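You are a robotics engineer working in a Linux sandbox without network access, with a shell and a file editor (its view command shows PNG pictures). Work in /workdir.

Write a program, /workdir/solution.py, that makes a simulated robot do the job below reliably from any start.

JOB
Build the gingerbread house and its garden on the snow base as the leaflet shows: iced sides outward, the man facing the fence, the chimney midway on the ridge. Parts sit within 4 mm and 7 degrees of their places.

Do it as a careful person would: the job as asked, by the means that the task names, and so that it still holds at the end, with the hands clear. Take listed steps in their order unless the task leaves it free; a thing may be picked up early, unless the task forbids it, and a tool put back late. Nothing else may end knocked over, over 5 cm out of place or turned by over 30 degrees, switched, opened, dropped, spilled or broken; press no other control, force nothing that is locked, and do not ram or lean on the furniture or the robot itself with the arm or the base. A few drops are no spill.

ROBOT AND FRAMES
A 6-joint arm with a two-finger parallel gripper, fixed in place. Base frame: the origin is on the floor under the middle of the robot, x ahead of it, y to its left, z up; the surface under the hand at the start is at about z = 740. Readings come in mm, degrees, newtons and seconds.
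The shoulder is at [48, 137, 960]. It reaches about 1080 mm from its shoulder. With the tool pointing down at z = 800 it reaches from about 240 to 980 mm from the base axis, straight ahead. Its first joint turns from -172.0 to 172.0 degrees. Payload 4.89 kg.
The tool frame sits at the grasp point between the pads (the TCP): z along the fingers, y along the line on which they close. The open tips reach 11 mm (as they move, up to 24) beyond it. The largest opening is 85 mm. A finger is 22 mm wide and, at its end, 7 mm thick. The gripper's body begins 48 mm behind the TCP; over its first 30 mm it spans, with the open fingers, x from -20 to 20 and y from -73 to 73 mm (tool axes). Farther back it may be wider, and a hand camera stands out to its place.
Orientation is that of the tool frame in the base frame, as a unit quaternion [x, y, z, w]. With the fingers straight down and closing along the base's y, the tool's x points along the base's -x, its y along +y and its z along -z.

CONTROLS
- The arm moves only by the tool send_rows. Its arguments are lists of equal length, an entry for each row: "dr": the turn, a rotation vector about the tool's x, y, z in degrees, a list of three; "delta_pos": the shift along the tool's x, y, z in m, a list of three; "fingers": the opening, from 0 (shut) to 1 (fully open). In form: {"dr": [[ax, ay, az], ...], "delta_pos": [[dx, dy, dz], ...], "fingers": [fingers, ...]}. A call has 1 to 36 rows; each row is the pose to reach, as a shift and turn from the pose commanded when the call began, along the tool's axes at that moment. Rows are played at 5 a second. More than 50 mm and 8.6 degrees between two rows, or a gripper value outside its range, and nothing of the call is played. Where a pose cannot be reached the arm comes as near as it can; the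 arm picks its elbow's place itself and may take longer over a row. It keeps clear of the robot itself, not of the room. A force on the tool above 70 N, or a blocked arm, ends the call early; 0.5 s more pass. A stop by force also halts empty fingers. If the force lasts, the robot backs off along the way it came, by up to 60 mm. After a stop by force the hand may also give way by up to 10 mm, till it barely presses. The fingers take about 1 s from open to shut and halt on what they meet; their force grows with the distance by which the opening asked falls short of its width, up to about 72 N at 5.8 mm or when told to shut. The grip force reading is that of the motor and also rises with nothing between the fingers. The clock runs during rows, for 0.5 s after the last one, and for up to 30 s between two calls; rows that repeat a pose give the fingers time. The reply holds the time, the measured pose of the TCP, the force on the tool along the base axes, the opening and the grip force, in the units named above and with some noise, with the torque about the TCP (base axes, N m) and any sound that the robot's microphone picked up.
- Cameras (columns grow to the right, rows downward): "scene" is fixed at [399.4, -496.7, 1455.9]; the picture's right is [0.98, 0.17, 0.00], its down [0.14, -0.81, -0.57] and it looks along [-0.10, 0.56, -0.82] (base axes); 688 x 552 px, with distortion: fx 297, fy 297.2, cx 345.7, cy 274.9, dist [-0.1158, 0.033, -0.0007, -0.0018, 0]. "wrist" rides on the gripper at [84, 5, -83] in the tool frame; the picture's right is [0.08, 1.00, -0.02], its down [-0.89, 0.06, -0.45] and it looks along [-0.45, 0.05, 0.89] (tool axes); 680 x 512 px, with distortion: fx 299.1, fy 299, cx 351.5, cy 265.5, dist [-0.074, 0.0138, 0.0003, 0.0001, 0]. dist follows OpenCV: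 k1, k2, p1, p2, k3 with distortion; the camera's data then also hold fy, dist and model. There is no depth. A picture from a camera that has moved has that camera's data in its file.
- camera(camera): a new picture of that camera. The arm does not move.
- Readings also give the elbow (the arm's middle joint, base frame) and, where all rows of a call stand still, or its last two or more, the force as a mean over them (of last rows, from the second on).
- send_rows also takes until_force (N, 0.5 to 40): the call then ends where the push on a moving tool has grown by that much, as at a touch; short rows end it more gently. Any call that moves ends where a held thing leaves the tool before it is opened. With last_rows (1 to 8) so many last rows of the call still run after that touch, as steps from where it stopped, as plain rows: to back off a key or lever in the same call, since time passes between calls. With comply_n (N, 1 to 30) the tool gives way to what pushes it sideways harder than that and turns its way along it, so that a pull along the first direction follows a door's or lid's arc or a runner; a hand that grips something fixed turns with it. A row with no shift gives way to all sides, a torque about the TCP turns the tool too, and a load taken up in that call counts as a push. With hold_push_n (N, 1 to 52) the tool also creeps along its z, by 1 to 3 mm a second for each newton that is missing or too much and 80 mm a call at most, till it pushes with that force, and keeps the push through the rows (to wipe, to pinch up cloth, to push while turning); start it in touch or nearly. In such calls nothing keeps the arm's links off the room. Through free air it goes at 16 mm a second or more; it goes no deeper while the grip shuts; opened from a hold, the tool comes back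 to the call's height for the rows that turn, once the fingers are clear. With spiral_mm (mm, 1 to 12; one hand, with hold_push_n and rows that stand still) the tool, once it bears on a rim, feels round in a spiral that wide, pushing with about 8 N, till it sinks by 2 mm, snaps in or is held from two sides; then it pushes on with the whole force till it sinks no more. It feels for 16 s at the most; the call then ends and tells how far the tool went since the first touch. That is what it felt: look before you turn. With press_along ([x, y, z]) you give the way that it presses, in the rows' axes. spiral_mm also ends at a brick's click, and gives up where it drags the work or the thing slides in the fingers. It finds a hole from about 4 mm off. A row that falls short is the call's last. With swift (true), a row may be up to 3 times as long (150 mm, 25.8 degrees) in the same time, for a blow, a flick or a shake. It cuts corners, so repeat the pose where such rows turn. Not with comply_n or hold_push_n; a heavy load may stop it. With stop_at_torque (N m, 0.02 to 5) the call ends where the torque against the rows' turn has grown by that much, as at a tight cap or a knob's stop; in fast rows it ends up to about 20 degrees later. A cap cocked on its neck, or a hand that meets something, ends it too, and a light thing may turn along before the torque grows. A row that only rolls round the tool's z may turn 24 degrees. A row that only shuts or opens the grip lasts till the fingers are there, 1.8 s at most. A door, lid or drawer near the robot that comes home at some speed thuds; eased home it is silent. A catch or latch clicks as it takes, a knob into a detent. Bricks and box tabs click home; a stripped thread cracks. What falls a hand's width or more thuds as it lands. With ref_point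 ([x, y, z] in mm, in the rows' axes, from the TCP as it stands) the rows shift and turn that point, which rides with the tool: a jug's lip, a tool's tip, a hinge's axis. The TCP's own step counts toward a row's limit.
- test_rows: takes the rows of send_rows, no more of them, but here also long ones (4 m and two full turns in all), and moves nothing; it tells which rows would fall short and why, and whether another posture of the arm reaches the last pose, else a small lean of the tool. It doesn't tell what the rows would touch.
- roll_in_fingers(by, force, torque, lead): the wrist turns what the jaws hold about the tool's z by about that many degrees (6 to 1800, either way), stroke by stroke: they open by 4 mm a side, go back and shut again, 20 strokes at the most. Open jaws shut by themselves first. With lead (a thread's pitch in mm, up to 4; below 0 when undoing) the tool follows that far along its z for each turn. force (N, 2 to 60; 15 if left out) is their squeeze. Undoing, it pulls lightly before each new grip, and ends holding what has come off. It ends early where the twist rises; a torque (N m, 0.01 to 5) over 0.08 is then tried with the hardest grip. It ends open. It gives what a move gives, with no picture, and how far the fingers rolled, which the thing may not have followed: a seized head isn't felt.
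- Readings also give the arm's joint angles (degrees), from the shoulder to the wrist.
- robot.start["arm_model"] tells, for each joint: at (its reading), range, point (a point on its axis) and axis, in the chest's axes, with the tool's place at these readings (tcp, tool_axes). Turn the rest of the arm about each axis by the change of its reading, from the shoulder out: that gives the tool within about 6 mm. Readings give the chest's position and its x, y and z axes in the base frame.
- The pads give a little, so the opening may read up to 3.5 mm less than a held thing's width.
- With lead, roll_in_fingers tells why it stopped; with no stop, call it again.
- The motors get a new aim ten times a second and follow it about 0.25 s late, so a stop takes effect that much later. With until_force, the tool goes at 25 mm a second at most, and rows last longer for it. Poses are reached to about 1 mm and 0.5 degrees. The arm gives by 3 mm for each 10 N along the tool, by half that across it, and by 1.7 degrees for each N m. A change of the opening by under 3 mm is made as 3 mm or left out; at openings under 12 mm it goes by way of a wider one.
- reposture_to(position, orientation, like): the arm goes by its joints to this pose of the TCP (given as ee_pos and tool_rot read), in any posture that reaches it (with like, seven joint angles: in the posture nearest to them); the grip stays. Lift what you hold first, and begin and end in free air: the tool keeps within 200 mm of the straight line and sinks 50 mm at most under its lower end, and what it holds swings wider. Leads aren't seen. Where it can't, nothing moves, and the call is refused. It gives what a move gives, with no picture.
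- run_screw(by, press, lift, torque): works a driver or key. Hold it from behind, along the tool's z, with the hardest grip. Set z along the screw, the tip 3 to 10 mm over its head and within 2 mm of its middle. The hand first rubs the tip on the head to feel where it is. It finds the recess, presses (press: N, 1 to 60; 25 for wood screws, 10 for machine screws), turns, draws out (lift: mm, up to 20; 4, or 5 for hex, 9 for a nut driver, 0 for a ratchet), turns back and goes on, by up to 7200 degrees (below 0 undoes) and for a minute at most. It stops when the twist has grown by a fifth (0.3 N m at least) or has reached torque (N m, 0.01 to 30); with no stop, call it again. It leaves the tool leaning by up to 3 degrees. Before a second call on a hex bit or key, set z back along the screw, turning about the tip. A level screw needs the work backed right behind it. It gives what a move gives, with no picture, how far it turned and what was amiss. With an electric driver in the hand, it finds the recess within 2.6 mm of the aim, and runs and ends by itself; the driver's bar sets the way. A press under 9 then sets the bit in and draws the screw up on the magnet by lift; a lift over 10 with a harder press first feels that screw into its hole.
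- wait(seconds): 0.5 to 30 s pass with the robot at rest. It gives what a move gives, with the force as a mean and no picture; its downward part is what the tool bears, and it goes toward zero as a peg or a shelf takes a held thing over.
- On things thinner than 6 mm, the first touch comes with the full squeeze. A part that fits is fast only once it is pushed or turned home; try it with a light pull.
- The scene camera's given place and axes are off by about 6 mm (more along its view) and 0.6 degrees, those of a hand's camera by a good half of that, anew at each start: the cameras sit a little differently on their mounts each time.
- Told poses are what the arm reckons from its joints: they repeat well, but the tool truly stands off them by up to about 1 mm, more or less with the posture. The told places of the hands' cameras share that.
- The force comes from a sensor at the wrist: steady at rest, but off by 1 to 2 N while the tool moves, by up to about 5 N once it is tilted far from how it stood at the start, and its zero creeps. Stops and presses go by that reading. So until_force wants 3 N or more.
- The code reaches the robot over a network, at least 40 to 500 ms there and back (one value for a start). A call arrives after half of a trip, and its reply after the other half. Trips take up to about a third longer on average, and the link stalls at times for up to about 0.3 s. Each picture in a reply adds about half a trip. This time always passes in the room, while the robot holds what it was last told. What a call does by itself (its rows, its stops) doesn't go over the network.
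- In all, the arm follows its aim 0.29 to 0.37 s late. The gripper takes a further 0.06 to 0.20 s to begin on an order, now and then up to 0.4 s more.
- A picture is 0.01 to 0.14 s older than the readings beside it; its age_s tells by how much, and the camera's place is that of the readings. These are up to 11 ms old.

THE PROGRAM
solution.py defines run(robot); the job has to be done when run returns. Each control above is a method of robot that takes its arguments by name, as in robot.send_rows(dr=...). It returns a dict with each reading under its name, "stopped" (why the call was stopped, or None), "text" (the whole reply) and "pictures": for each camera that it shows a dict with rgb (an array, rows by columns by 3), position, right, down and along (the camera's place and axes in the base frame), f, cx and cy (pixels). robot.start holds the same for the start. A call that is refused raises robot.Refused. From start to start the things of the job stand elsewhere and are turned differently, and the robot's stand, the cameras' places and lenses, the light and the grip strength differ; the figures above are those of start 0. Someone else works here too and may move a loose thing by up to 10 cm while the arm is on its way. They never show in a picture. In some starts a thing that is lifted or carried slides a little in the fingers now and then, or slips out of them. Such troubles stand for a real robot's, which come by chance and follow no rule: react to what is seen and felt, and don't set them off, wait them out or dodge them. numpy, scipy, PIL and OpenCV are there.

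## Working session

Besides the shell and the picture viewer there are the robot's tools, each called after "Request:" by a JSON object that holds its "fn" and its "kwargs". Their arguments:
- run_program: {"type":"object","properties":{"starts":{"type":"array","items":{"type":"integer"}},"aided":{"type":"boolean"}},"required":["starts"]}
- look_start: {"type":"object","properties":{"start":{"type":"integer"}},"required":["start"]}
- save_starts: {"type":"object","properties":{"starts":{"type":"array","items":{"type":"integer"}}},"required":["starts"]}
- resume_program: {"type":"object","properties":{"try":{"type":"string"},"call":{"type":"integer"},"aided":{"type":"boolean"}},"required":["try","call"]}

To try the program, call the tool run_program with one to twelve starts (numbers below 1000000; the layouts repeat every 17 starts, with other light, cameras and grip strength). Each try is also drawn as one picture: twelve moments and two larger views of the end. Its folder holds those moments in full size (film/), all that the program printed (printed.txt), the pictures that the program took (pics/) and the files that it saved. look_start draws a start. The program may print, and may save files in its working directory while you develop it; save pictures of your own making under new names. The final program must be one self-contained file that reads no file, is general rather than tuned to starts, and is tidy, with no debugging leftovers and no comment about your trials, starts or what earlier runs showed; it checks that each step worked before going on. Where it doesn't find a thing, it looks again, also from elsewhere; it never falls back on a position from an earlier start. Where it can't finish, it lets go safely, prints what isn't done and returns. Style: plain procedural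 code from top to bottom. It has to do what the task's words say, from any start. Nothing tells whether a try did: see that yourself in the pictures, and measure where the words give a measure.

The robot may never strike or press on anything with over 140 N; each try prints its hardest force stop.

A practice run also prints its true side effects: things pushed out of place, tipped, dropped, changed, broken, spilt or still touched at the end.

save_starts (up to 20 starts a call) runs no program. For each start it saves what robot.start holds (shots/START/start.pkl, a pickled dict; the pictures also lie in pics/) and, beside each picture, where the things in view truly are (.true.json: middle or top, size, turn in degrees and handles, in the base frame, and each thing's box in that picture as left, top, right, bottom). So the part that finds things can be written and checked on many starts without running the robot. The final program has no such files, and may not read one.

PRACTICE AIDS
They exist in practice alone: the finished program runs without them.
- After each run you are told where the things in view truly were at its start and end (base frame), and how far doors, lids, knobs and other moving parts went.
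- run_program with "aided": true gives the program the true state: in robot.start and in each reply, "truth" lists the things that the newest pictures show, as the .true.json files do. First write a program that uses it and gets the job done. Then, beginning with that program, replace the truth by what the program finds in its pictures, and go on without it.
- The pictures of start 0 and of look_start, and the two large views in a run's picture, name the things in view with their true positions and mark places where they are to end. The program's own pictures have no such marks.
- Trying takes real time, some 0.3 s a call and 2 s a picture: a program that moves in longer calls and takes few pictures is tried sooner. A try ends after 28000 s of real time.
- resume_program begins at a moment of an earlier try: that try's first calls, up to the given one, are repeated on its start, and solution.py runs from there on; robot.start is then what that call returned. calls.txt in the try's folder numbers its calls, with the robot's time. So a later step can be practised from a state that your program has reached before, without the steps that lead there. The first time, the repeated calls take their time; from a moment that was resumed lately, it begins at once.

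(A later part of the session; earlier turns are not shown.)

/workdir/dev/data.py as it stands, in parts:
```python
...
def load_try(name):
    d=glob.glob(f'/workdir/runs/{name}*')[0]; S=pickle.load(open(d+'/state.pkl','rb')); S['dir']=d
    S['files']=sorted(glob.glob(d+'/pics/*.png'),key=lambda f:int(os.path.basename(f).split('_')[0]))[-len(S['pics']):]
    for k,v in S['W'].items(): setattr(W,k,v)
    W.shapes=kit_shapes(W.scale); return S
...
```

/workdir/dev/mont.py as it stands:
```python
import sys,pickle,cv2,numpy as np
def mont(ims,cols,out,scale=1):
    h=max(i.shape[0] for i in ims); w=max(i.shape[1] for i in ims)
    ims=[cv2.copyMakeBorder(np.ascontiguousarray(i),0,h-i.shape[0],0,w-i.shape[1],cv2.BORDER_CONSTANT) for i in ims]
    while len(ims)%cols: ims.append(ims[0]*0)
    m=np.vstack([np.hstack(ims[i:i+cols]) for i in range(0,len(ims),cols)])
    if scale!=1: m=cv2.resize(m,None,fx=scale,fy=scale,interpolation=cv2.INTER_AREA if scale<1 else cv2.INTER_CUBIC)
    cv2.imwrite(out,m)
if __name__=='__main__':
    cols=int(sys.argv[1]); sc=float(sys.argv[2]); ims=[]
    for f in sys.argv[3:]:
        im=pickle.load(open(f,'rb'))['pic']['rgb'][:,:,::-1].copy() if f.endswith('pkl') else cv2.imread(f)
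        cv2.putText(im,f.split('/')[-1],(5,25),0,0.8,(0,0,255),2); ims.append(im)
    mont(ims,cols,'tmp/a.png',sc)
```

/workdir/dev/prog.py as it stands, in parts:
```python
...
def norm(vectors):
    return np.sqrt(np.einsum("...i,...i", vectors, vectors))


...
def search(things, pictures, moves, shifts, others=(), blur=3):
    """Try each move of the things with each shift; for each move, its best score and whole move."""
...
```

```bash
cd /workdir && cat dev/data.py dev/show.py dev/xbuild.py dev/t38.py dev/build.sh
```

```text
import pickle,glob,numpy as np,cv2,sys
sys.path.insert(0,'/workdir'); sys.path.insert(0,'/workdir/dev')
from mont import mont
def surveys(sel=None,name='s*[yo]'):
    for f in sorted(glob.glob(f'/workdir/runs/*/{name}.pkl')):
        n=int(f.split('start')[1].split('/')[0])
        if sel and n not in sel: continue
        yield n,pickle.load(open(f,'rb'))
from prog import *
def pics_of(d,tag=None):
    return [as_picture(v['pic'],new_thing('hand',v['tool'],hand_shape(85)[:-1])) for v in d['views'] if tag in (None,v['tag'])]
def overlay(p,things,others=(),zoom=1,crop=None,col=(0,255,0)):
    im=cv2.resize(np.clip(p.rgb,0,255).astype(np.uint8)[:,:,::-1],None,fx=zoom,fy=zoom,interpolation=cv2.INTER_CUBIC)
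    P,A,w=visible_edges(p,things,others); uv=(project(p,P)+.5)*zoom-.5
    for (u,v),ww in zip(uv,w): cv2.circle(im,(int(round(u)),int(round(v))),0 if zoom<2 else 1,col if ww>.26 else (255,200,0),-1)
    if crop:
        c=(uv.min(0)+uv.max(0))/2 if len(uv) else np.array([340,256])*zoom
        im=cv2.getRectSubPix(im,(crop,crop),(float(int(c[0])+.5),float(int(c[1])+.5)))
    return im
NAMES={'snow base':'base','roof panel':'roof','lower tree half':'lower tree','upper tree half':'upper tree','biscuit fence':'fence','cake pop':'pop','gingerbread man':'man'}
def true_things(truth,table,s):
    out=[]
    for t in truth:
        k=NAMES.get(t['name'],t['name'])
        if k not in W.shapes: continue
        if k=='pop':
            pose=shift(*t['centre'])@turn(z=t['yaw'])@turn(x=t['tilt'])@shift(z=-33*s)
        else: pose=shift(*t['centre'][:2],table+(0 if k in('base','roof') else 4*s))@turn(z=t['yaw'])
        out.append(new_thing(k,pose))
    return out
CAL=pickle.load(open('/workdir/tmp/cal.pkl','rb'))
def setup(n):
    b,s,me=CAL[n]; W.mount_error=me; W.scale=s; W.table=b[2,3]; W.shapes=kit_shapes(s); W.base=new_thing('base',b)
def world(n):
    setup(n); T,W.clutter=pickle.load(open(f'/workdir/tmp/world{n}.pkl','rb')); W.things=[new_thing(*t) for t in T]; W.base=W.things[0]; W.held=None
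np.set_printoptions(precision=2,suppress=True,linewidth=200)
import json,os
def load_try(name):
    d=glob.glob(f'/workdir/runs/{name}*')[0]; S=pickle.load(open(d+'/state.pkl','rb')); S['dir']=d
    S['files']=sorted(glob.glob(d+'/pics/*.png'),key=lambda f:int(os.path.basename(f).split('_')[0]))[-len(S['pics']):]
    for k,v in S['W'].items(): setattr(W,k,v)
    W.shapes=kit_shapes(W.scale); return S
def load_state(S,i):
    st=S['states'][i]; L=list(S['leaflets'])
    W.things=[new_thing(k,p,L.pop(0) if k=='leaflet' else None) for k,p,h,b in st['things']]
    W.held=next((t for t,x in zip(W.things,st['things']) if x[2]),None); W.built={i:t for i,(t,x) in enumerate(zip(W.things,st['things'])) if x[3] and t.kind!='base'}; W.base=W.things[0]; W.tool=W.aim=st['tool']; W.grip=st['grip']
    return st
def pic(S,n):
    "picture pN of the log (1-based)"
    m=S['pics'][n-1]; d=dict(m['pic'],rgb=cv2.imread(S['files'][n-1])[:,:,::-1])
    return as_picture(d,new_thing('hand',m['tool'],hand_shape(round(m['width']))[:-1]) if m['cam']=='wrist' else None)
def states(S,word): return [i for i,s in enumerate(S['states']) if word in s['text']]
# show.py TRY:word:index:pic[:kind] ... overlay of the last-added thing (or kind)
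from data import *
ims=[]
for a in sys.argv[1:]:
    a=a.split(':'); S=load_try(a[0]); st=[i for i,s in enumerate(S['states']) if int(s['text'].split()[0][1:])<=int(a[1])][-1]; load_state(S,st)
    T=[t for t in W.things if t.kind==a[3]] if len(a)>3 else [W.things[-1]]
    for n in eval(a[2]+','):
        p=pic(S,n); t=min(T,key=lambda t:norm(project(p,middle_of(t))-(350,220)))
        ims.append(overlay(p,[t],W.things,zoom=1.4,crop=330)); cv2.putText(ims[-1],str(n),(5,20),0,.6,(0,0,255),2)
mont(ims,min(4,len(ims)),'/workdir/tmp/a.png')
# xbuild.py TRY CALL extra.py : solution.py = prog + restore() of the state logged at/before CALL + extra
from data import *
import base64,zlib,subprocess
S=load_try(sys.argv[1]); call=int(sys.argv[2])
st=[s for s in S['states'] if int(s['text'].split()[0][1:])<=call][-1]; print(st['text'][:100])
blob=base64.b64encode(zlib.compress(pickle.dumps((S['W'],st,S['leaflets'])))).decode()
open('/workdir/tmp/restore.py','w').write(f'''
def restore(robot):
    import base64,zlib
    w,st,L=_pk.loads(zlib.decompress(base64.b64decode("{blob}")))
    for k,v in w.items(): setattr(W,k,v)
    W.shapes=kit_shapes(W.scale); W.robot=robot; W.track=[]; W.clouds=[]; W.missed=None; W.lost=[]
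    W.things=[new_thing(k,p,L.pop(0) if k=='leaflet' else None) for k,p,h,b in st['things']]
    W.held=next((t for t,x in zip(W.things,st['things']) if x[2]),None); W.built=dict(enumerate(t for t,x in zip(W.things,st['things']) if x[3] and t.kind!='base')); W.base=W.things[0]; W.grip=st['grip']
    take_reading(robot.start); track_aim(W.tool); W.opening=min(85,W.width)
''')
subprocess.run(['/workdir/dev/build.sh','tmp/restore.py','dev/'+sys.argv[3]])
from data import *
import prog,re,collections
out=[]; prog.note=lambda *a:out.append(a); D=collections.defaultdict(list)
for n in sys.argv[1:]:
    S=load_try(n)
    for i in states(S,' placed '):
        st=load_state(S,i); kind=re.search(r'placed (\D+) \d',st['text']).group(1)
        if S['states'][i-2]['text'].count(' placed '): continue
        j=max(k for k in states(S,' left ') if k<i); held=[t for t in S['states'][j]['things'] if t[2]]
        at=S['states'][j]['tool']@inv(S['states'][j]['grip'])
        if held[0][0]!=kind: continue
        part=min((t for t in W.things if t.kind==kind),key=lambda t:gap(t.pose,at)[0]); pl=min((p for k,p in leaflet_steps() if k==kind),key=lambda p:gap(W.base.pose@p,at)[0])
        ok=is_home(part,pl,[pic(S,st['pics']-1),pic(S,st['pics'])]); o=out[-1]
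        T=re.search(r'T\[(.*)\]/(\S+)',st['text']); bad=T and (norm(np.array(T.group(1).split(),float))>4.5 or abs(float(T.group(2)))>7)
        if bad or not ok: print(n,st['pics'],kind,ok,np.round(o[2:5],2),T and T.group(0))
        else: D[kind.split()[-1]].append(o[2:4])
print({k:(round(min(x[0] for x in v),2),round(max(x[1] for x in v),1)) for k,v in D.items()})
#!/bin/bash
# dev build keeps '# DEV' lines and appends dev/hooks.py; "final" strips them
cd /workdir && cat dev/p[0-9]*.py dev/hooks.py > dev/prog.py
if [ "$1" = final ]; then cat dev/p[0-9]*.py | grep -v '# DEV$' > solution.py; else cat dev/prog.py "$@" > solution.py; fi
```

```bash
cd /workdir && grep -n "== fence" runs/035_start243/log.txt | cut -c1-170; awk '/== fence/{f=1} f' runs/035_start243/log.txt | grep -v closing | cut -c1-150 | head -50
```

```text
579:c1356 p323 t2945 == fence 3.04 [0.0 0.0 17.5] [-0.1 -0.1 -89.1] [0.0 0.1 -63.3] 7.39
605:c1427 p347 t3110 == fence 2.99 [0.0 0.0 17.5] [-5.2 -6.9 -60.0] [0.1 0.1 -63.5] 7.39
619:c1459 p353 t3171 == fence 3.17 [0.0 0.0 17.5] [-0.2 0.0 -89.1] [0.1 0.2 -74.5] 7.39
658:c1544 p385 t3354 == fence 3.56 [0.0 0.0 22.2] [2.3 9.1 100.9] [-0.0 0.0 105.5] 7.39
678:c1604 p409 t3487 == fence 3.09 [0.0 0.0 17.5] [-2.8 -8.7 -70.5] [-0.0 0.0 -74.8] 7.39
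716:c1688 p441 t3666 == fence 3.46 [-4.6 0.0 22.2] [-1.4 -5.7 -72.9] [-5.6 -13.9 -68.0] 7.39
739:c1754 p465 t3814 == fence 3.11 [0.0 0.0 17.5] [-3.3 -8.5 -70.3] [-0.1 -0.1 105.3] 7.39
c1356 p323 t2945 == fence 3.04 [0.0 0.0 17.5] [-0.1 -0.1 -89.1] [0.0 0.1 -63.3] 7.39
c1362 p325 t2963 check figure rack 0.45 [0.4 -0.1 0.1 -0.2 0.0 -0.1]
c1362 p325 t2963 check fence 0.33 [-1.3 -0.0 0.1 0.0 0.0 0.2]
c1362 p325 t2963 before T[0.9 0.8 0.9]/-0
c1376 p325 t2984 gripped 7.39 7.30 3.30 [-0.2 -0.2 -0.9 -0.0 -0.3 0.0]
c1380 p326 t2992 in hand 7.30 3.70 T[1.4 -0.5 0.7]/-0
c1380 p326 t2992 check base 0.52 [1.0 0.5 0.0 -0.0 -0.0 0.2]
c1383 p326 t3001 left [-1.0 0.9 -0.9 0.3 0.3 -0.2] [1.7 -0.5 -0.2]
c1391 p329 t3018 check base 0.61 [-1.2 -0.1 -0.2 0.0 0.0 -0.1]
c1391 p329 t3018 placed fence 0.53 4.83 9.27 T[-1.7 1.1 4.2]/9
c1399 p333 t3038 check base 0.66 [-0.0 -0.2 0.3 -0.1 -0.0 -0.1]
c1399 p333 t3038 placed fence 0.54 4.53 6.09 T[-1.5 1.1 3.6]/9
c1399 p333 t3038 TROUBLE not seen home
c1419 p343 t3079 SEEK fence [581.7 375.4 752.0 -5.2 -4.3 -92.9] [701.1 95.9 744.8 -0.2 0.2 -94.3]
c1419 p343 t3079 check base 0.69 [0.4 -0.1 0.1 0.2 0.1 0.1]
c1419 p343 t3079 check wall rack 0.60 [-0.9 -0.1 -0.6 -0.1 0.1 0.0]
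c1419 p343 t3079 check figure rack 0.58 [-0.6 0.3 -0.5 0.1 0.1 0.2]
c1419 p343 t3079 fits (0.25 0.24 0.23 0.14 -0.00 -0.00 0.12 0.42 0.40 0.25 -0.41 -0.52)
c1427 p347 t3110 check fence 0.49 [0.1 0.5 0.3 -0.1 0.4 -0.0]
c1427 p347 t3110 FOUND fence 0.42 [581.1 374.2 752.0 -7.8 -5.7 -92.8] T[0.6 0.3 -0.1]/0
c1427 p347 t3110 == fence 2.99 [0.0 0.0 17.5] [-5.2 -6.9 -60.0] [0.1 0.1 -63.5] 7.39
c1432 p349 t3121 check fence 0.37 [-0.1 -0.3 0.5 0.2 0.0 -0.2] (0.37)
c1432 p349 t3121 before T[0.7 0.7 -0.6]/0
c1444 p349 t3140 gripped 7.39 7.30 3.60 [0.0 -0.5 -0.9 -0.1 -0.0 -0.2]
c1448 p350 t3144 in hand 7.30 3.30 T[0.6 0.5 -0.4]/1
c1448 p350 t3144 check base 0.53 [0.9 0.3 0.0 0.0 -0.0 -0.1]
c1451 p350 t3153 left [-0.0 0.1 -3.3 0.3 -0.1 0.2] [1.3 -1.3 2.2]
c1459 p353 t3171 check base 0.64 [-0.8 0.3 -0.0 0.0 -0.0 -0.1]
c1459 p353 t3171 placed fence 0.65 1.10 0.36 T[0.1 0.7 -0.2]/-0
c1459 p353 t3171 == fence 3.17 [0.0 0.0 17.5] [-0.2 0.0 -89.1] [0.1 0.2 -74.5] 7.39
c1465 p355 t3187 check figure rack 0.46 [0.6 -0.1 0.6 0.0 0.1 -0.1]
c1465 p355 t3187 check fence 0.33 [0.2 0.2 0.1 0.0 0.0 -0.3]
c1465 p355 t3187 before T[-0.6 0.5 0.6]/-0
c1477 p355 t3206 gripped 7.39 7.30 3.40 [-0.3 -0.1 -0.5 -0.2 0.0 0.2]
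c1481 p356 t3212 in hand 7.30 3.00 T[0.0 -0.3 -0.1]/-1
c1481 p356 t3212 check base 0.35 [-0.5 -0.3 -0.1 -0.0 0.0 0.1]
c1484 p356 t3221 left [0.4 0.5 1.7 0.1 0.2 -0.2] [1.2 -0.3 -0.2]
c1492 p359 t3239 check base 0.55 [-0.1 0.6 -0.1 0.0 -0.0 -0.0]
c1492 p359 t3239 placed fence 0.57 5.45 8.50 T[3.1 -0.4 4.4]/9
c1500 p363 t3254 check base 0.65 [0.4 -1.5 0.4 -0.1 0.0 0.1]
c1500 p363 t3254 placed fence 0.47 3.98 3.85 T[2.5 1.0 3.8]/9
c1508 p367 t3268 check base 0.72 [-0.1 -0.1 0.1 0.0 0.0 -0.1]
c1508 p367 t3268 placed chimney 0.55 1.01 1.56 T?
c1508 p367 t3268 placed upper tree 0.61 1.41 0.38 T[0.9 0.2 -1.0]/-0
c1508 p367 t3268 placed upper tree 0.76 2.15 1.03 T[-1.4 -0.1 -0.2]/-0
c1508 p367 t3268 placed purple gumdrop 0.70 3.57 0.86 T?
c1508 p367 t3268 placed yellow gumdrop 0.77 2.17 0.25 T?
c1508 p367 t3268 placed red gumdrop 0.63 2.12 0.30 T?
c1508 p367 t3268 placed pop 0.54 1.99 6.27 T[1.3 -2.4 -1.2]/5
c1508 p367 t3268 placed pop 0.59 0.98 0.56 T[-0.4 1.1 -1.4]/-0
```

```bash
cd /workdir && sed -n 95,200p dev/p2_shapes.py
```

```text
    if piece.turned:
        flat = np.stack([norm(flat), points[..., 2]], axis=-1)
    cells = (flat - piece.corner) / piece.step
    kept = np.clip(cells, 0, np.array(piece.field.shape[::-1]) - 1)
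    index = np.round(kept).astype(int)
    distance = piece.field[index[..., 1], index[..., 0]] + norm(cells - kept) * piece.step
    if piece.turned:
        return distance
    beyond = np.maximum(piece.bounds[0, 2] - points[..., 2], points[..., 2] - piece.bounds[1, 2])
    return np.where((distance > 0) & (beyond > 0),
                    np.hypot(distance, beyond), np.maximum(distance, beyond))


def distance_to(thing, points):
    local = apply(inv(thing.pose), points)
    return np.min([piece_distance(piece, apply(piece.unframe, local))
                   for piece in thing.shape], axis=0)


def hidden_by(thing, points, eye, margin):
    """Which points the thing, grown by margin, hides from the eye."""
    hidden = np.zeros(len(points), bool)
    for piece in thing.shape:
        unplace = piece.unframe @ inv(thing.pose)
        start = apply(unplace, points)
        way = apply(unplace, eye) - start + 1e-9
        crossings = (piece.bounds[:, None] + [[[-margin]], [[margin]]] - start) / way
        enter = np.maximum(crossings.min(0).max(1), 0)
        leave = np.minimum(crossings.max(0).min(1), 1)
        near = np.flatnonzero((enter < leave) & ~hidden)
        if len(near):
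            parts = np.linspace(enter[near], leave[near], 14)[..., None]
            hidden[near] = piece_distance(piece, start[near] + parts * way[near]).min(0) < margin
    return hidden


# ---------------------------------------------------------------- the hand's shape

def tip_reach(width):
    """How far the fingertips stand beyond the tool's point at this opening."""
    return float(np.interp(width, [10, 20, 40, 60, 85], [24.7, 24.5, 22.9, 19.4, 11.3]))


@lru_cache(maxsize=None)
def hand_shape(width):
    y, z = width / 2, tip_reach(width)
    knuckle = np.array([min(63 + width / 7, 71), -65 - width * 0.29])
    pad = [(y, z), (y, z - 38), (y + 13.5, z - 42), (y + 13.5, z - 8), (y + 7, z - 7), (y + 7, z)]
    joint = [(y + 2, z - 38), (y + 2, z - 58), (y + 31, z - 58), (y + 29, z - 46), (y + 13, z - 40)]
    links = [(y + 2, z - 48), (6, -55), (20, -100), (42, -100), knuckle - (3, 12),
             knuckle + (1, 2), (y + 31, z - 52)]
    camera = [(37, -118), (37, -127), (73, -121), (101, -109), (91, -86), (63, -97)]
    pieces = [prism(outline, -half, half, frame=turn(z=side) @ SIDEWAYS)
              for side in (0, 180) for outline, half in ((pad, 11), (joint, 14), (links, 19.5))]
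    return pieces + [
        prism(mirrored((43, -110), (43, -85), (18, -49)), -20, 20, frame=SIDEWAYS),
        prism(arc(39, end=330, count=12), -200, -103),
        prism(box(22, 38, -46), -125, -86),
        prism(camera, -20, 20, frame=UPRIGHT)]


@lru_cache(maxsize=None)
def hand_points(width):
    """Points on the hand's surface, and the room that each needs; least at the fingertips."""
    hand = SimpleNamespace(pose=np.eye(4), shape=hand_shape(width))
    lattice = np.mgrid[-60:101:10, -70:71:10, -200:-30:10].reshape(3, -1).T
    faces = lattice[abs(distance_to(hand, lattice) + 4) < 5]
    points = np.concatenate([*[piece.edges[:, 0] for piece in hand.shape], faces])
    spacing = np.select([points[:, 2:] > tip_reach(width) - 9, points[:, 2:] > -36], [2.5, 5.0], 10.0)
    points = points[np.unique(np.c_[np.round(points / spacing), spacing], axis=0, return_index=True)[1]]
    return points, np.interp(tip_reach(width) - points[:, 2], [10, 60, 110], [0, 1.5, 6])


def edge_points(shape):
    points = np.concatenate([piece.edges[:, 0] for piece in shape])
    return points[::len(points) // 300 + 1]


# ---------------------------------------------------------------- the kit

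SLOPE = 40.0
APEX = 72 + 55 * sind(SLOPE) / cosd(SLOPE)
BASE_TOP, BASE_FLOOR, RACK_TOP, RACK_FLOOR = 17.0, 6.0, 14.0, 4.0
HOUSE_Y = 48.0
RACKED = {"wall rack": [("side wall", 0, -57), ("side wall", 0, -19), ("gable", 0, 19), ("gable", 0, 57)],
          "figure rack": [("fence", -45, -57), ("fence", -45, -19), ("man", 45, -19),
                          ("lower tree", -45, 19), ("lower tree", -45, 57),
                          ("upper tree", 45, 19), ("upper tree", 45, 57)]}
FOOT_WIDTHS = {"side wall": 94, "gable": 110, "fence": 64, "man": 32, "lower tree": 20, "upper tree": 57}
GUMDROP_HOLES = {"purple": (0, -98), "yellow": (0, -68), "red": (0, -38)}
POP_HOLES = ((-46, -48), (-100, -52))
POP_STICK = 55.0
FLAT = ("window gable", "door gable", "side wall", "lower tree", "upper tree", "man", "fence")
ICED_ON_ONE_SIDE = ("window gable", "door gable", "side wall", "man")


def on_slope(down, out):
    """A gable's point, so far down from the apex and so far out from the slope."""
    return down * cosd(SLOPE) + out * sind(SLOPE), APEX - down * sind(SLOPE) + out * cosd(SLOPE)


def kit_shapes(scale):
    """The shapes of all things. Flat parts stand in their xz plane, with the icing toward -y."""
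    def slab(outline, low, high, colour, holes=()):
        return prism(outline, low, high, colour, holes, scale=scale)
```

```bash
cd /workdir && sed -n 200,246p dev/p2_shapes.py; cd dev && OMP_NUM_THREADS=1 python show.py "035_start243:1391:326,327,328,329:fence" "035_start243:1492:356,357,358,359:fence"
```

```text
    def flat(outline, thickness, colour, holes=()):
        return [prism(outline, -thickness / 2, thickness / 2, colour, holes, UPRIGHT, scale)]

    def rack(width, kind):
        holes = [box(FOOT_WIDTHS[part] + 1, 8 - ("tree" in part), x, y) for part, x, y in RACKED[kind]]
        return [slab(box(width, 144), 0, RACK_TOP, None, holes)]

    slots = [box(111, 8, 0, HOUSE_Y + 55), box(111, 8, 0, HOUSE_Y - 55), box(33, 8, 88, -52)]
    for side in (-1, 1):
        slots += [box(8, 95, 51.5 * side, HOUSE_Y), box(21, 7, 108 * side, HOUSE_Y),
                  box(65, 8, 58 * side, -102)]
    slots += [arc(8.8, *hole) for hole in GUMDROP_HOLES.values()]
    slots += [arc(3.5, *hole, end=324, count=10) for hole in POP_HOLES]
    peg = [on_slope(*p) for p in ((59.2, 0), (59.2, 10), (57, 13.4), (48, 13.4), (45.8, 10), (45.8, 0))]
    gable = mirrored((55, 0), (55, 72), *peg, (0, APEX))
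    door = mirrored((12.5, 13), *arc(12.5, 0, 40, 0, 90, 5))
    fence = mirrored((32, 0), (32, 35), (24, 44), (16, 35), (8, 44), (0, 35))
    lower_tree = mirrored((10, 0), (10, 20), (28.5, 20), (15, 40), (22.5, 40), (12.4, 57.5),
                          (16.3, 57.5), (6.5, 72), (5.5, 72), (3.5, 68), (3.5, 47.5))
    upper_tree = mirrored((3.5, 30), (3.5, 0), (28.5, 0), (17, 22.3), (22.5, 22.3),
                          (12.8, 40), (16, 40), (0, 70))
    man = mirrored((16, 0), (15, 12), (10.5, 26), (9.7, 40.3),
                   *arc(5.2, 19, 45.5, -90, 90, 5), (7, 51), *arc(10, 0, 64, -60, 90, 8))
    return {
        "base": [slab(box(277, 237), 6, BASE_TOP, "white", slots),
                 slab(box(288, 248), 0, 6, None)],
        "wall rack": rack(127, "wall rack"),
        "figure rack": rack(171, "figure rack"),
        "gable": flat(gable, 7, "brown"),
        "window gable": flat(gable, 7, "brown", [box(22, 24, 0, 55)]),
        "door gable": flat(gable, 7, "brown", [door]),
        "side wall": flat(box(94, 70, 0, 35), 7, "brown"),
        "fence": flat(fence, 7, "brown"),
        "man": flat(man, 7, "brown"),
        "lower tree": flat(lower_tree, 6, "green"),
        "upper tree": flat(upper_tree, 6, "green"),
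        "roof": [slab(box(143.5, 82.4), 0, 7, "brown", [box(10, 15, x, -10) for x in (-55, 55)]),
                 slab(box(22, 22, 0, -4.7), 7, 21.4, "pink"),
                 slab(box(138, 3, 0, -37), 7, 8.5, "white")],
        "chimney": [*flat(mirrored((0, 11.4), (13.6, 0), (15.7, 0), (15.7, 38)), 24, "brown"),
                    slab(box(33.2, 25.8), 38, 41.2, "white")],
        "pop": [lathe(arc(11, 0, POP_STICK, -90, 90, 23), "pink", scale),
                lathe([(0, 0), *arc(1, 2, 1, -90, 0, 4), (3, POP_STICK - 11)], "white", scale)],
        **{colour + " gumdrop": [lathe([(0, 0), *arc(1, 7, 1, -90, 0, 10), *arc(8, 0, 16, 0, 90, 12)],
                                       colour, scale)] for colour in GUMDROP_HOLES},
    }
```

View /workdir/tmp/a.png

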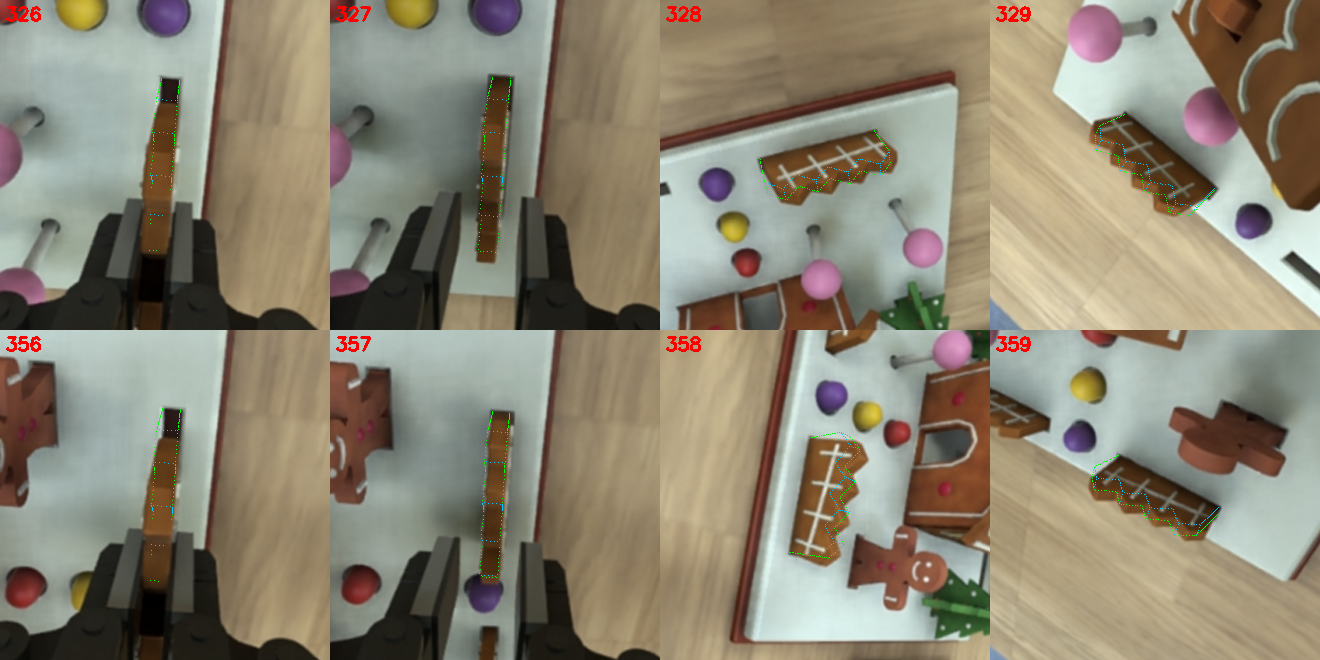

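```bash
cd /workdir/dev && cat t39.py; OMP_NUM_THREADS=1 python - <<'E'
from data import *
S=load_try('035_start243')
for c,kw,r in S['calls']:
    if c in (1381,1382,1383,1384,1449,1450,1451,1482,1483,1484,1485): print(c,kw,r['ee_pos'],r['wrist_force'],r['ft_torque'],r['finger_force'],(r['stopped'] or '')[:40])
w=[r for c,kw,r in S['calls'] if 'seconds' in kw][:10]
print([k for k in w[0]]); print([r['ft_torque'] for r in w])
print([t for t in S['pics'][355]['truth'] if 'fence' in t['name'] or 'base' in t['name']])
E
```

```text
from data import *
import collections
np.set_printoptions(precision=1,suppress=True)
rows=[]
for d in sorted(glob.glob('../runs/%s*/state.pkl'%sys.argv[1])):
    S=load_try(d.split('/')[2]); st=S['states']
    for i,s in enumerate(st):
        if ' in hand ' not in s['text']: continue
        load_state(S,i); k=W.held.kind
        if k not in FLAT or k=='upper tree': continue
        j=next((j for j in range(i,min(i+5,len(st))) if ' left ' in st[j]['text']),None)
        if j is None: continue
        tr=S['pics'][s['pics']-1]['truth']; held=W.held; tool0=W.tool
        B=[t for t in tr if t['name']=='snow base']; T=[t for t in tr if k.split()[-1] in t['name'] and k.split()[0] in t['name']]
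        if not B or not T: continue
        m=middle_of(held); t=min(T,key=lambda t:norm(t['centre']-m)); e_part=t['centre']-m
        if norm(e_part)>20: continue
        load_state(S,j); e_base=B[0]['centre']-middle_of(W.base)
        left=np.array(st[j]['text'].split('[')[1].split(']')[0].split(),float)
        R=held.pose[:3,:3]; sg=np.sign(R[:,0]@tool0[:3,0]); f=np.array([sg,sg,1])
        rows.append((d.split('/')[2][9:],k,e_part@R*f,e_base@R*f,left[:3]*f,t['tilt'],float(s['text'].split()[6]),s['text'].split()[0]))
print(t)
for r in rows:
    if r[4][2]>3: print(r[0],r[7],r[1],'part',r[2],'base',r[3][:2],'left',r[4],'tot',(r[2]-r[3]+r[4])[:2],r[5],r[6])
ok=np.array([(r[2]-r[3]+r[4])[:2] for r in rows if r[4][2]<=3]); print(len(ok),len(rows),ok.mean(0),ok.std(0),np.percentile(abs(ok),90,axis=0))
for n in sorted({r[0] for r in rows}):
    a=np.array([np.r_[r[2][:2],r[3][:2],r[4][:2],(r[2]-r[3]+r[4])[:2]] for r in rows if r[0]==n]); print(n,a.mean(0),a.std(0))
1381 {} [580.8, 373.8, 827.8] [0.6, -0.5, 0.6] [0.11, 0.1, 0.05] 3.4 
1382 {} [580.8, 373.9, 828.0] [0.3, -0.7, 0.6] [0.13, 0.06, 0.05] 3.2 
1383 {'until_force': 6.4} [581.7, 375.0, 790.9] [1.7, -0.5, -0.2] [0.13, 0.13, 0.01] 3.3 stopped in row 27: the force on the tool
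1384 {} [580.6, 373.7, 791.1] [0.8, -0.4, 0.1] [0.11, 0.14, 0.02] 0.1 
1449 {} [581.1, 374.1, 827.5] [1.0, -0.4, -0.3] [0.08, 0.18, 0.02] 3.6 
1450 {} [581.1, 374.2, 827.8] [0.8, -0.4, 0.0] [0.08, 0.15, 0.01] 3.4 
1451 {'until_force': 6.8} [581.3, 374.2, 788.6] [1.3, -1.3, 2.2] [0.09, -0.01, 0.0] 3.7 
1482 {} [575.2, 253.2, 826.9] [0.4, -0.6, 0.0] [0.12, 0.08, 0.05] 3.7 
1483 {} [575.2, 253.2, 827.1] [0.4, -0.7, 0.2] [0.14, 0.09, 0.05] 3.1 
1484 {'until_force': 6.2} [575.4, 252.6, 792.7] [1.2, -0.3, -0.2] [0.1, 0.1, 0.05] 3.5 stopped in row 27: the force on the tool
1485 {} [575.4, 252.6, 792.6] [0.5, -0.3, 0.3] [0.09, 0.11, 0.03] 0.2 
['stopped', 't', 'ee_pos', 'tool_rot', 'wrist_force', 'mean force', 'ft_torque', 'grip_width', 'finger_force', 'joint angles', 'elbow', 'chest position', 'chest axes']
[[-0.12, 0.08, -0.01], [-0.1, 0.1, 0.0], [-0.11, 0.09, 0.0], [-0.09, 0.08, -0.01], [-0.08, 0.08, 0.0], [-0.08, 0.08, 0.0], [0.3, -0.21, 0.07], [0.27, -0.18, 0.06], [0.25, -0.19, 0.07], [0.26, -0.24, 0.11]]
[{'name': 'snow base', 'centre': [686.0, 308.0, 751.0], 'size': [304.0, 261.0, 19.0], 'yaw': -93.0, 'tilt': 0, 'foot_top_z': [741.0, 760.0]}, {'name': 'biscuit fence', 'centre': [582.0, 375.0, 771.0], 'size': [67.0, 7.0, 46.0], 'yaw': 87.0, 'tilt': 0, 'foot_top_z': [747.0, 794.0]}, {'name': 'biscuit fence', 'centre': [575.0, 253.0, 813.0], 'size': [67.0, 7.0, 46.0], 'yaw': 87.0, 'tilt': 0, 'foot_top_z': [790.0, 837.0]}]
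```

```bash
cd /workdir/dev && cat > t42.py <<'E'
# per flat placement: squeeze, lefts, verdicts, truth
import glob,sys,re,numpy as np,collections
D=collections.defaultdict(list)
for f in sorted(sum((glob.glob(f'/workdir/runs/{a}*/log.txt') for a in sys.argv[1:]),[])):
    cur=None
    for l in open(f):
        w=l.split()
        if len(w)<5: continue
        if w[3]=='==': cur=dict(run=f.split('/')[3][9:],c=w[0],kind=re.search(r'== (\D+) ',l).group(1),left=[],slid=[],placed=[],sq=None)
        if not cur: continue
        if w[3]=='in' and cur['sq'] is None: cur['sq']=w[6]
        if w[3]=='left': cur['left'].append(float(l.split('[')[1].split()[2]))
        if w[3]=='SLID': cur['left'][-1]='S%.0f'%float(w[4])
        if w[3]=='placed' and cur['left'] and not cur['placed']:
            T=re.search(r'T\[(.*)\]/(\S+)',l); cur['placed']=l.split('placed ')[1].strip()
            cur['bad']=bool(T and (np.linalg.norm(np.array(T.group(1).split(),float))>4 or abs(float(T.group(2)))>6))
            D[cur['kind']].append(cur)
for k in ("window gable","door gable","side wall","lower tree","upper tree","man","fence"):
    v=D[k]; print(k,len(v),'first-touch lefts',sorted(c['left'][0] for c in v if len(c['left'])==1 and not c['bad']))
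    for c in v:
        if c['bad'] or len(c['left'])>1: print('    ',c['run'],c['c'],'BAD' if c['bad'] else 'ok ',c['sq'],*c['left'],c['placed'][len(k):] if c['bad'] else '')
E
python t42.py 032 035
```

```text
window gable 15 first-touch lefts [-2.6, -2.2, -2.0, -2.0, -1.8, -1.8, -1.7, -1.6, -1.6, -1.4, -1.4, -0.8, -0.8]
     242 c64 ok  1.60 7.0 S0 -2.0 
     243 c68 ok  3.50 9.8 S-2 7.2 S-3 6.2 S-3 6.8 S-3 -2.5 
door gable 16 first-touch lefts [-3.2, -2.4, -2.4, -2.2, -2.0, -1.7, -1.7, -1.6, -1.3, -1.3]
     219 c207 ok  2.90 7.3 S-1 -1.7 
     221 c135 ok  3.10 6.5 S1 5.3 
     239 c262 ok  3.80 5.3 S-2 -1.7 
     242 c291 BAD 2.60 8.4 S-2 -0.2  0.39 3.24 0.90 T[0.7 5.6 12.1]/10
     243 c461 BAD 3.50 -4.2  0.57 5.78 6.81 T[3.8 1.0 5.5]/7
     245 c318 ok  4.10 12.5 S0 -1.3 
side wall 32 first-touch lefts [-3.3, -3.2, -3.0, -2.8, -2.8, -2.4, -2.4, -2.3, -2.3, -2.2, -2.1, -2.0, -1.9, -1.7, -1.7, -1.7, -1.7, -1.7, -1.6, -1.6, -1.6, -1.5, -1.5, -1.5, -1.4, -1.4, -1.4, -1.2, -0.9]
     238 c122 BAD 4.40 -2.0  0.56 3.42 7.18 T[-1.2 0.1 5.7]/8
     241 c226 BAD 2.70 4.8 S1 2.8  0.58 7.27 8.09 T[-4.6 -0.7 5.7]/8
     245 c246 BAD 4.80 3.6 S5 -1.3  0.67 4.85 7.86 T[-1.9 0.4 5.3]/8
lower tree 21 first-touch lefts [-2.7, -2.5, -2.4, -2.3, -2.3, -2.3, -2.2, -2.2, -2.2, -2.1, -2.0, -1.9, -1.9, -1.5, -1.4, -1.4, -0.7]
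     221 c312 ok  3.90 7.3 S-0 -1.4 
     222 c316 ok  6.30 6.9 S-1 -1.7 
     223 c291 ok  3.70 8.0 S-1 -1.6 
     235 c335 ok  53.30 8.1 S0 -1.1 
upper tree 20 first-touch lefts [-3.1, -3.0, -2.7, -2.6, -2.5, -2.5, -2.5, -2.3, -1.8, -1.6, -1.5, -1.4, -0.8, -0.8, -0.6, 0.1, 0.3, 0.7, 1.3, 1.4]
man 13 first-touch lefts [-2.3, -1.4, -1.2, -1.0, -0.6, -0.6]
     221 c639 BAD 1.60 9.0 S-0 6.0  0.46 10.12 25.16 T[-9.3 0.2 2.1]/25
     221 c715 BAD 2.20 2.7  0.25 18.52 21.20 T[-23.8 0.3 -6.9]/65
     221 c814 BAD 2.40 17.8 S8 -1.8  0.25 21.62 14.76 T[-24.1 1.1 -6.9]/65
     221 c885 BAD 1.80 5.2 S-1 3.2  0.28 13.86 24.63 T[23.8 0.4 -7.2]/65
     221 c965 BAD 2.90 10.2 S2 9.0  0.31 1.91 0.73 T[-24.1 0.5 -6.7]/65
     235 c659 ok  3.20 9.4 S1 -1.3 
     243 c1248 BAD 4.10 11.2 S-0 2.1  0.26 18.67 29.24 T[23.7 0.0 -8.0]/65
fence 22 first-touch lefts [-3.3, -3.3, -3.1, -1.7, -1.6, -1.5, -1.4, -1.3, -1.2, -1.2, -1.1, -0.6]
     219 c778 ok  5.90 10.0 S-0 -1.7 
     221 c999 BAD 2.20 5.7 S3 1.7  0.51 4.15 6.58 T[2.0 -1.7 3.8]/9
     221 c1104 BAD 2.40 7.1 S1 3.4  0.58 2.29 0.87 T[-0.7 -0.0 4.9]/12
     223 c678 ok  3.90 12.5 S1 11.0 
     243 c1356 BAD 3.70 -0.9  0.53 4.83 9.27 T[-1.7 1.1 4.2]/9
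     243 c1459 BAD 3.00 1.7  0.57 5.45 8.50 T[3.1 -0.4 4.4]/9
     243 c1544 BAD 4.60 1.7  0.52 5.47 9.31 T[-2.5 1.2 4.1]/9
     243 c1604 BAD 3.30 2.7  0.62 4.19 6.76 T[2.4 1.4 4.1]/9
     243 c1688 BAD 4.00 2.4  0.55 5.27 9.21 T[2.7 -0.8 3.9]/9
     246 c840 BAD 4.50 0.9  0.46 4.39 9.29 T[-2.3 1.2 4.9]/9
```

```bash
cd /workdir
mkdir -p tmp/bak4 && cp dev/p[0-9]*.py tmp/bak4/ && cat dev/p6_travel.py
```

```text
# ---------------------------------------------------------------- keeping clear

ROOMY = 25.0
NO_LOAD = np.empty((0, 3))


def arm_points(tool):
    """Points along the forearm and the wrist's links, and the room that each needs."""
    coords = arm_coords(tool)
    end = forearm_end(coords)
    bend = np.clip((norm(end) ** 2 + UPPER_ARM ** 2 - FOREARM ** 2) / (2 * norm(end) * UPPER_ARM), -1, 1)
    rise = atand(end[1], end[0]) + np.degrees(np.arccos(bend))
    corners = apply(shift(*SHOULDER) @ turn(z=coords[0]), [
        (UPPER_ARM * cosd(rise), 0, UPPER_ARM * sind(rise)), (end[0], 0, end[1]), (end[0], WRIST_SIDE, end[1])])
    corners = np.r_[corners, apply(tool, [(0, 0, -HAND_LENGTH), (0, 0, -200)])]
    points = np.linspace(corners[:-1], corners[1:], 9).reshape(-1, 3)
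    return points, np.where(norm(points - corners[1]) < 1, 88.0, 68.0)


def clearance(tool, width, things, load=NO_LOAD):
    """How far the arm, the hand and a load, as points in the tool's frame, stay from everything."""
    points, room = hand_points(round(width))
    links, link_room = arm_points(tool)
    points = np.r_[apply(tool, points), links, apply(tool, load)]
    room = np.r_[room, link_room, np.zeros(len(load))]
    height = points[:, 2] - room - W.table
    least = min(ROOMY, height.min(), max(3.0, (height - W.clutter[cells_of(points)]).min()))
    for thing in things:
        near = norm(points - middle_of(thing)) < room + (thing.radius + max(least, 0))
        if near.any():
            least = min(least, (distance_to(thing, points[near]) - room[near]).min())
    return least


def surroundings():
    return without(W.things, [W.held])


def load_points():
    return apply(inv(W.grip), edge_points(W.held.shape)) if W.held else NO_LOAD


# ---------------------------------------------------------------- getting about

def sweep(start, end):
    """Poses that take the arm evenly from one set of arm coordinates to another."""
    for count in range(1, 300):
        poses = [arm_pose(within_reach(coords)) for coords in np.linspace(start, end, count + 1)]
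        steps = (gap(a, b) for a, b in zip(poses, poses[1:]))
        if all(distance < 42 and angle < 8 for distance, angle in steps):
            return poses[1:] + poses[-1:]
    raise Trouble("there is no smooth way there")


def room_at(pose):
    return clearance(pose, max(W.width, W.opening), surroundings(), load_points())


def lead_out(pose):
    """Poses from this one to where the arm can rise freely: back along the tool, if need be."""
    ways = []
    for back in (0, 40, 80):
        poses = [pose @ shift(z=-step) for step in range(0, back + 1, 20)]
        rising = [shift(z=rise) @ poses[-1] for rise in range(15, 151, 15)]
        if reachable(poses[-1]) or not back:
            ways.append((min(10, *map(room_at, poses + rising)) - back / 50, poses))
    return max(ways, key=lambda way: way[0])[1]


def travel(target):
    """Go to a pose in free air, over whatever is in the way or may have been put there."""
    leaving, arriving = lead_out(W.aim), lead_out(target)[::-1]
    start, end = arm_coords(leaving[-1]), arm_coords(arriving[0])
    tightest = min(map(room_at, leaving + arriving))
    lowest = max(start[2], end[2])
    if norm(W.aim[:2, 3] - target[:2, 3]) > 70:
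        hanging = max(30, *(-(load_points() @ pose[2, :3]).min(initial=0) for pose in (W.aim, target)))
        lowest = max(lowest, W.table + 60 + hanging)
    ways = []
    for height in np.arange(lowest, max(lowest, W.table + 430) + 1, 30):
        corners = [start, *[np.r_[coords[:2], height, coords[3:]] for coords in (start, end)], end]
        legs = [sweep(a, b) if abs(a - b).max() > 0.1 else [] for a, b in zip(corners, corners[1:])]
        up, over, down = (min(map(room_at, leg), default=ROOMY) for leg in legs)
        if min(up, over, down) > min(tightest - 1, 1.5):
            ways.append((min(over, 20) + min(up, down, 8), leaving[1:] + sum(legs, []) + arriving))
            if over >= (20 if len(legs[1]) > 3 else 0.8 * tightest):
                break
    if not ways:
        raise Trouble("there is no free way for the arm")
    if not follow(max(ways, key=lambda way: way[0])[1]):
        raise Trouble("the arm was stopped on its way")


def glide(target, step=15.0, **options):
    return follow(line(W.aim, target, step), **options)


def set_fingers(opening):
    opening = float(np.clip(opening, 0, OPEN))
    if abs(opening - W.opening) > 0.5:
        W.opening = opening
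        follow([W.aim] * 3)


# ---------------------------------------------------------------- looking

def hand_at(pose):
    return new_thing("hand", pose, hand_shape(round(W.width))[:-1])


def take_picture():
    if W.held:
        W.held.pose = W.tool @ inv(W.grip)
    W.picture = as_picture(W.robot.camera(camera="wrist")["pictures"]["wrist"], hand_at(W.tool))
    return W.picture


def view_of(point, distance, pitch, roll, spin):
    """Arm coordinates from which the hand's camera sees a point past the fingers."""
    spot = apply(W.mount, distance * unit(np.array([0, -0.15, 1])))
    coords = np.array([bearing(point), 600, 900, pitch, roll, spin], float)
    for _ in range(8):
        miss = apply(turn(z=-coords[0]), point - apply(arm_pose(coords), spot))
        coords[:3] += atand(miss[1], norm((point - SHOULDER)[:2])), miss[0], miss[2]
    return coords


def roomy_pose(coords):
    """The nearest pose, inward and upward, at which the hand has ample room; or None."""
    for back in range(0, 161, 20):
        pose = arm_pose(within_reach(np.add(coords, [0, -0.6 * back, back, 0, 0, 0])))
        if reachable(pose) and clearance(pose, OPEN, surroundings(), load_points()) >= ROOMY:
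            return pose
    return None


def pictures_from(views, opening=OPEN):
    pictures = []
    for pose in map(roomy_pose, views):
        if pose is not None:
            travel(pose)
            if not W.held:
                set_fingers(opening)
            pictures.append(take_picture())
    return pictures


def second_view(pose, thing):
    """Arm coordinates near a pose from which a thing shows well, and at a wide angle to the view from there."""
    middle, points = middle_of(thing), apply(thing.pose, edge_points(thing.shape)[::7])
    first, spin = unit((pose @ W.mount)[:3, 3] - middle), arm_coords(pose)[5]

    def merit(view):
        tool = roomy_pose(view)
        if tool is None:
            return 0.0
        picture = SimpleNamespace(**{**vars(W.picture), "told": tool @ W.mount, "hand": hand_at(tool)})
        way = picture.told[:3, 3] - middle
        shown = in_sight(picture, points, None, without(W.things, [thing])).mean()
        return min(0.5, norm(np.cross(unit(way), first))) * shown / max(norm(way), 200)

    return max([arm_coords(pose @ shift(-10, side, -25)) for side in (-85, 85)]
               + [view_of(middle, 200, *lean, spin) for lean in ((0, -20), (0, 20), (25, 0), (-20, 0))], key=merit)


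def clouds_from(views, baseline):
    """Take a pair of pictures from each view. Returns each left picture with its depth points and their colours."""
    clouds = []
    for view in views:
        for first in pictures_from([view]):
            beside = {side: shift(*side * baseline * first.told[:3, 0]) @ W.aim for side in (1, -1)}
            side = max(beside, key=lambda side: room_at(beside[side]) * reachable(beside[side]))
            travel(arm_pose(within_reach(arm_coords(beside[side]))))
            left, right = (first, take_picture())[::side]
            clouds.append((left, *depth_points(left, right)))
    return clouds


def scan(swings, radius):
    """Look down from along an arc, and map what stands there."""
    W.clouds += clouds_from([(swing, radius, W.table + 330, 0, 0, 0) for swing in swings], 40)
    W.things = [thing for thing in W.things if thing.kind != "leaflet"] + find_leaflets(W.clouds)
    W.heights = height_map(W.clouds)
    update_clutter()


def look_at(point, distance=230, count=2):
    spin = float(np.clip(arm_coords(W.tool)[5], -150, 150))
    leans = [(5, -12), (5, 12), (25, 0), (-15, 0)][:count]
    return pictures_from([view_of(point, distance, pitch, roll, spin) for pitch, roll in leans])


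# ---------------------------------------------------------------- the survey

BASE_VIEWS = ((300, 0, 0, 0), (280, 22, 0, 0), (250, 0, -20, 80), (250, 15, 0, 160),
              (250, -20, 0, 0), (250, 0, 20, -80), (250, 0, 0, -160))


def best_plate(pictures):
    plates = [plate for picture in pictures for plate in white_plates(picture)]
    return max(plates, key=lambda plate: plate[0])[1:] if plates else None


def find_base():
    """Scan the table, find the base and set the camera right by it."""
    plate = best_plate([as_picture(W.robot.camera(camera="scene")["pictures"]["scene"])])
    middle = bearing((plate[0] if plate else W.tool)[:3, 3])
    for aside in (0, 50, -50):
        scan(middle + aside + np.array([-65, -38, -11, 16]), 430)
        scan(middle + aside + np.array([28, 10, -8, -26, -44, -62]), 750)
        pictures = [cloud[0] for cloud in W.clouds]
        plate = best_plate(pictures)
        if plate:
            pose, scale = plate
            pictures += pictures_from([view_of(apply(pose, (0, 0, 40)), *view) for view in BASE_VIEWS])
            fits = [calibrate(pose @ turn(z=half_turn), scale, pictures) for half_turn in (0, 180)]
            share, pose, scale, seat = max(fits, key=lambda fit: fit[0])
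            if share > 0.58:
                W.mount_error, W.scale, W.table, W.shapes = seat, scale, pose[2, 3], kit_shapes(scale)
                W.base = new_thing("base", pose)
                W.white = measure_white(pictures)
                W.things = [W.base, *find_leaflets(W.clouds)]
                W.heights = height_map(W.clouds)
                update_clutter()
                return pictures
    raise Trouble("the snow base was not found")


def find(kind, pictures):
    """A further thing of that kind, as its group, or None. Doubtful places get a close look."""
    fits = candidates(kind, pictures)
    scores = [fit[0] for fit in fits] + [0, 0]
    note("find", kind, scores[:3], fits[0][1][0].pose[:3, 3] if fits else "")  # DEV
    if scores[0] > 0.33 and scores[0] - scores[1] > 0.27:
        return fits[0][1]
    closer = []
    for score, group in fits[:3]:
        if score > max(0.12, scores[0] - 0.27):
            spot = apply(group[0].pose, np.multiply(SPOTS[kind][2], W.scale))
            views = look_at(spot, 200 + SPOTS[kind][1], 3)
            closer += [fit_at(kind, rest, spot[:2], views) for rest in likely_poses(kind)]
    score, group = max(closer, key=lambda fit: fit[0], default=(0, None))
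    note("closer", [fit[0] for fit in closer])  # DEV
    return group if score > 0.35 else None


def find_all(kinds, pictures):
    """Add things of these kinds to the known ones, looking from elsewhere if need be. True if all are found."""
    missing = list(kinds)
    swings = bearing(W.base.pose[:3, 3]) + np.arange(-80, 51, 18)
    for further in ([], [(swing, 760, W.table + 260, 25, 0, 160) for swing in swings],
                    [(swing, 400, W.table + 260, -10, 0, 0) for swing in swings[::-1]]):
        if missing:
            pictures = pictures + pictures_from(further)
        for kind in list(missing):
            group = find(kind, pictures)
            if group:
                W.things += group
                missing.remove(kind)
                update_clutter()
    return not missing
```

```bash
cd /workdir/dev && cat > t43.py <<'E'
# is_home verdict stats from logs
import glob,sys,re,numpy as np,collections
np.set_printoptions(precision=2,suppress=True,linewidth=200)
G=collections.defaultdict(list); B=[]
for f in sorted(sum((glob.glob(f'/workdir/runs/{a}*/log.txt') for a in sys.argv[1:]),[])):
    for l in open(f):
        m=re.search(r'(c\d+) (p\d+) \S+ placed (\D+) (\S+) (\S+) (\S+) T(?:\[(.*)\]/(\S+))?',l)
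        if not m: continue
        k=m[3]; v=[float(m[i]) for i in (4,5,6)]; run=f.split('/')[3][9:]
        if m[7] is None: G['?'+k.split()[-1]].append(v+[0]); continue
        d=np.linalg.norm(np.array(m[7].split(),float)); a=abs(float(m[8]))
        if d>4.5 or a>6:
            if v[1]<5 and v[2]<7: B.append((run,m[2],k,*v,m[7],a))
        else: G[k.split()[-1]].append(v+[d])
for k,v in sorted(G.items()):
    v=np.array(v); print(k,len(v),'score',np.percentile(v[:,0],[0,5,50]),'dist',np.percentile(v[:,1],[50,90,97,100]),'ang',np.percentile(v[:,2],[50,90,97,100]),'true',np.percentile(v[:,3],[50,90,100]))
for b in B: print(*b)
E
python t43.py 032 035
```

```text
?chimney 21 score [0.5  0.52 0.61] dist [1.04 1.88 2.01 2.03] ang [1.37 2.35 2.73 2.77] true [0. 0. 0.]
?gumdrop 61 score [0.43 0.52 0.72] dist [1.68 2.6  3.29 3.67] ang [ 0.49  0.91  3.97 15.09] true [0. 0. 0.]
fence 32 score [0.36 0.39 0.49] dist [ 1.35  2.25  3.71 12.56] ang [ 0.67  1.27 10.39 18.43] true [1.58 2.3  2.51]
gable 46 score [0.   0.23 0.61] dist [1.8  3.51 5.8  7.23] ang [ 0.53  0.94  3.75 15.24] true [0.87 1.6  2.14]
man 16 score [0.39 0.39 0.52] dist [0.73 1.09 1.36 1.58] ang [0.63 0.87 1.18 1.43] true [1.3  1.83 2.05]
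pop 35 score [0.47 0.49 0.64] dist [1.41 3.82 4.34 4.44] ang [1.66 4.28 6.15 6.27] true [1.81 3.41 3.7 ]
roof 38 score [0.46 0.49 0.71] dist [1.85 2.97 3.59 3.68] ang [0.51 1.02 2.4  2.58] true [1.76 2.54 3.91]
tree 76 score [0.24 0.38 0.58] dist [1.71 2.38 2.69 3.11] ang [0.67 1.23 1.67 3.38] true [1.32 2.12 2.59]
wall 52 score [0.   0.   0.66] dist [ 1.82  9.67 13.3  14.19] ang [ 1.02 23.23 29.26 30.57] true [1.39 2.02 2.47]
221 p225 man 0.31 1.91 0.73 -24.1 0.5 -6.7 65.0
221 p229 man 0.29 1.72 0.75 -24.1 0.3 -6.5 65.0
221 p234 fence 0.51 4.15 6.58 2.0 -1.7 3.8 9.0
221 p238 fence 0.53 3.75 2.07 3.3 -0.9 3.0 9.0
221 p262 fence 0.58 2.29 0.87 -0.7 -0.0 4.9 12.0
221 p282 fence 0.39 1.6 2.01 -1.4 -1.1 4.5 12.0
242 p75 door gable 0.39 3.24 0.9 0.7 5.6 12.1 10.0
243 p333 fence 0.54 4.53 6.09 -1.5 1.1 3.6 9.0
243 p363 fence 0.47 3.98 3.85 2.5 1.0 3.8 9.0
243 p367 fence 0.51 4.21 4.89 2.8 1.2 3.8 9.0
243 p395 fence 0.55 4.58 6.79 -2.1 1.4 3.6 9.0
243 p415 fence 0.62 4.19 6.76 2.4 1.4 4.1 9.0
243 p419 fence 0.46 3.88 3.25 2.8 1.3 3.8 9.0
243 p423 fence 0.53 4.45 5.85 3.2 1.5 3.6 9.0
245 p82 side wall 0.78 4.06 5.9 -1.5 0.2 5.7 8.0
246 p183 pop 0.66 3.64 5.41 -2.0 2.7 -0.4 7.0
246 p204 fence 0.4 3.88 4.48 -3.0 0.8 4.3 9.0
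246 p218 fence 0.56 3.81 4.26 -2.8 1.3 4.7 9.0
```

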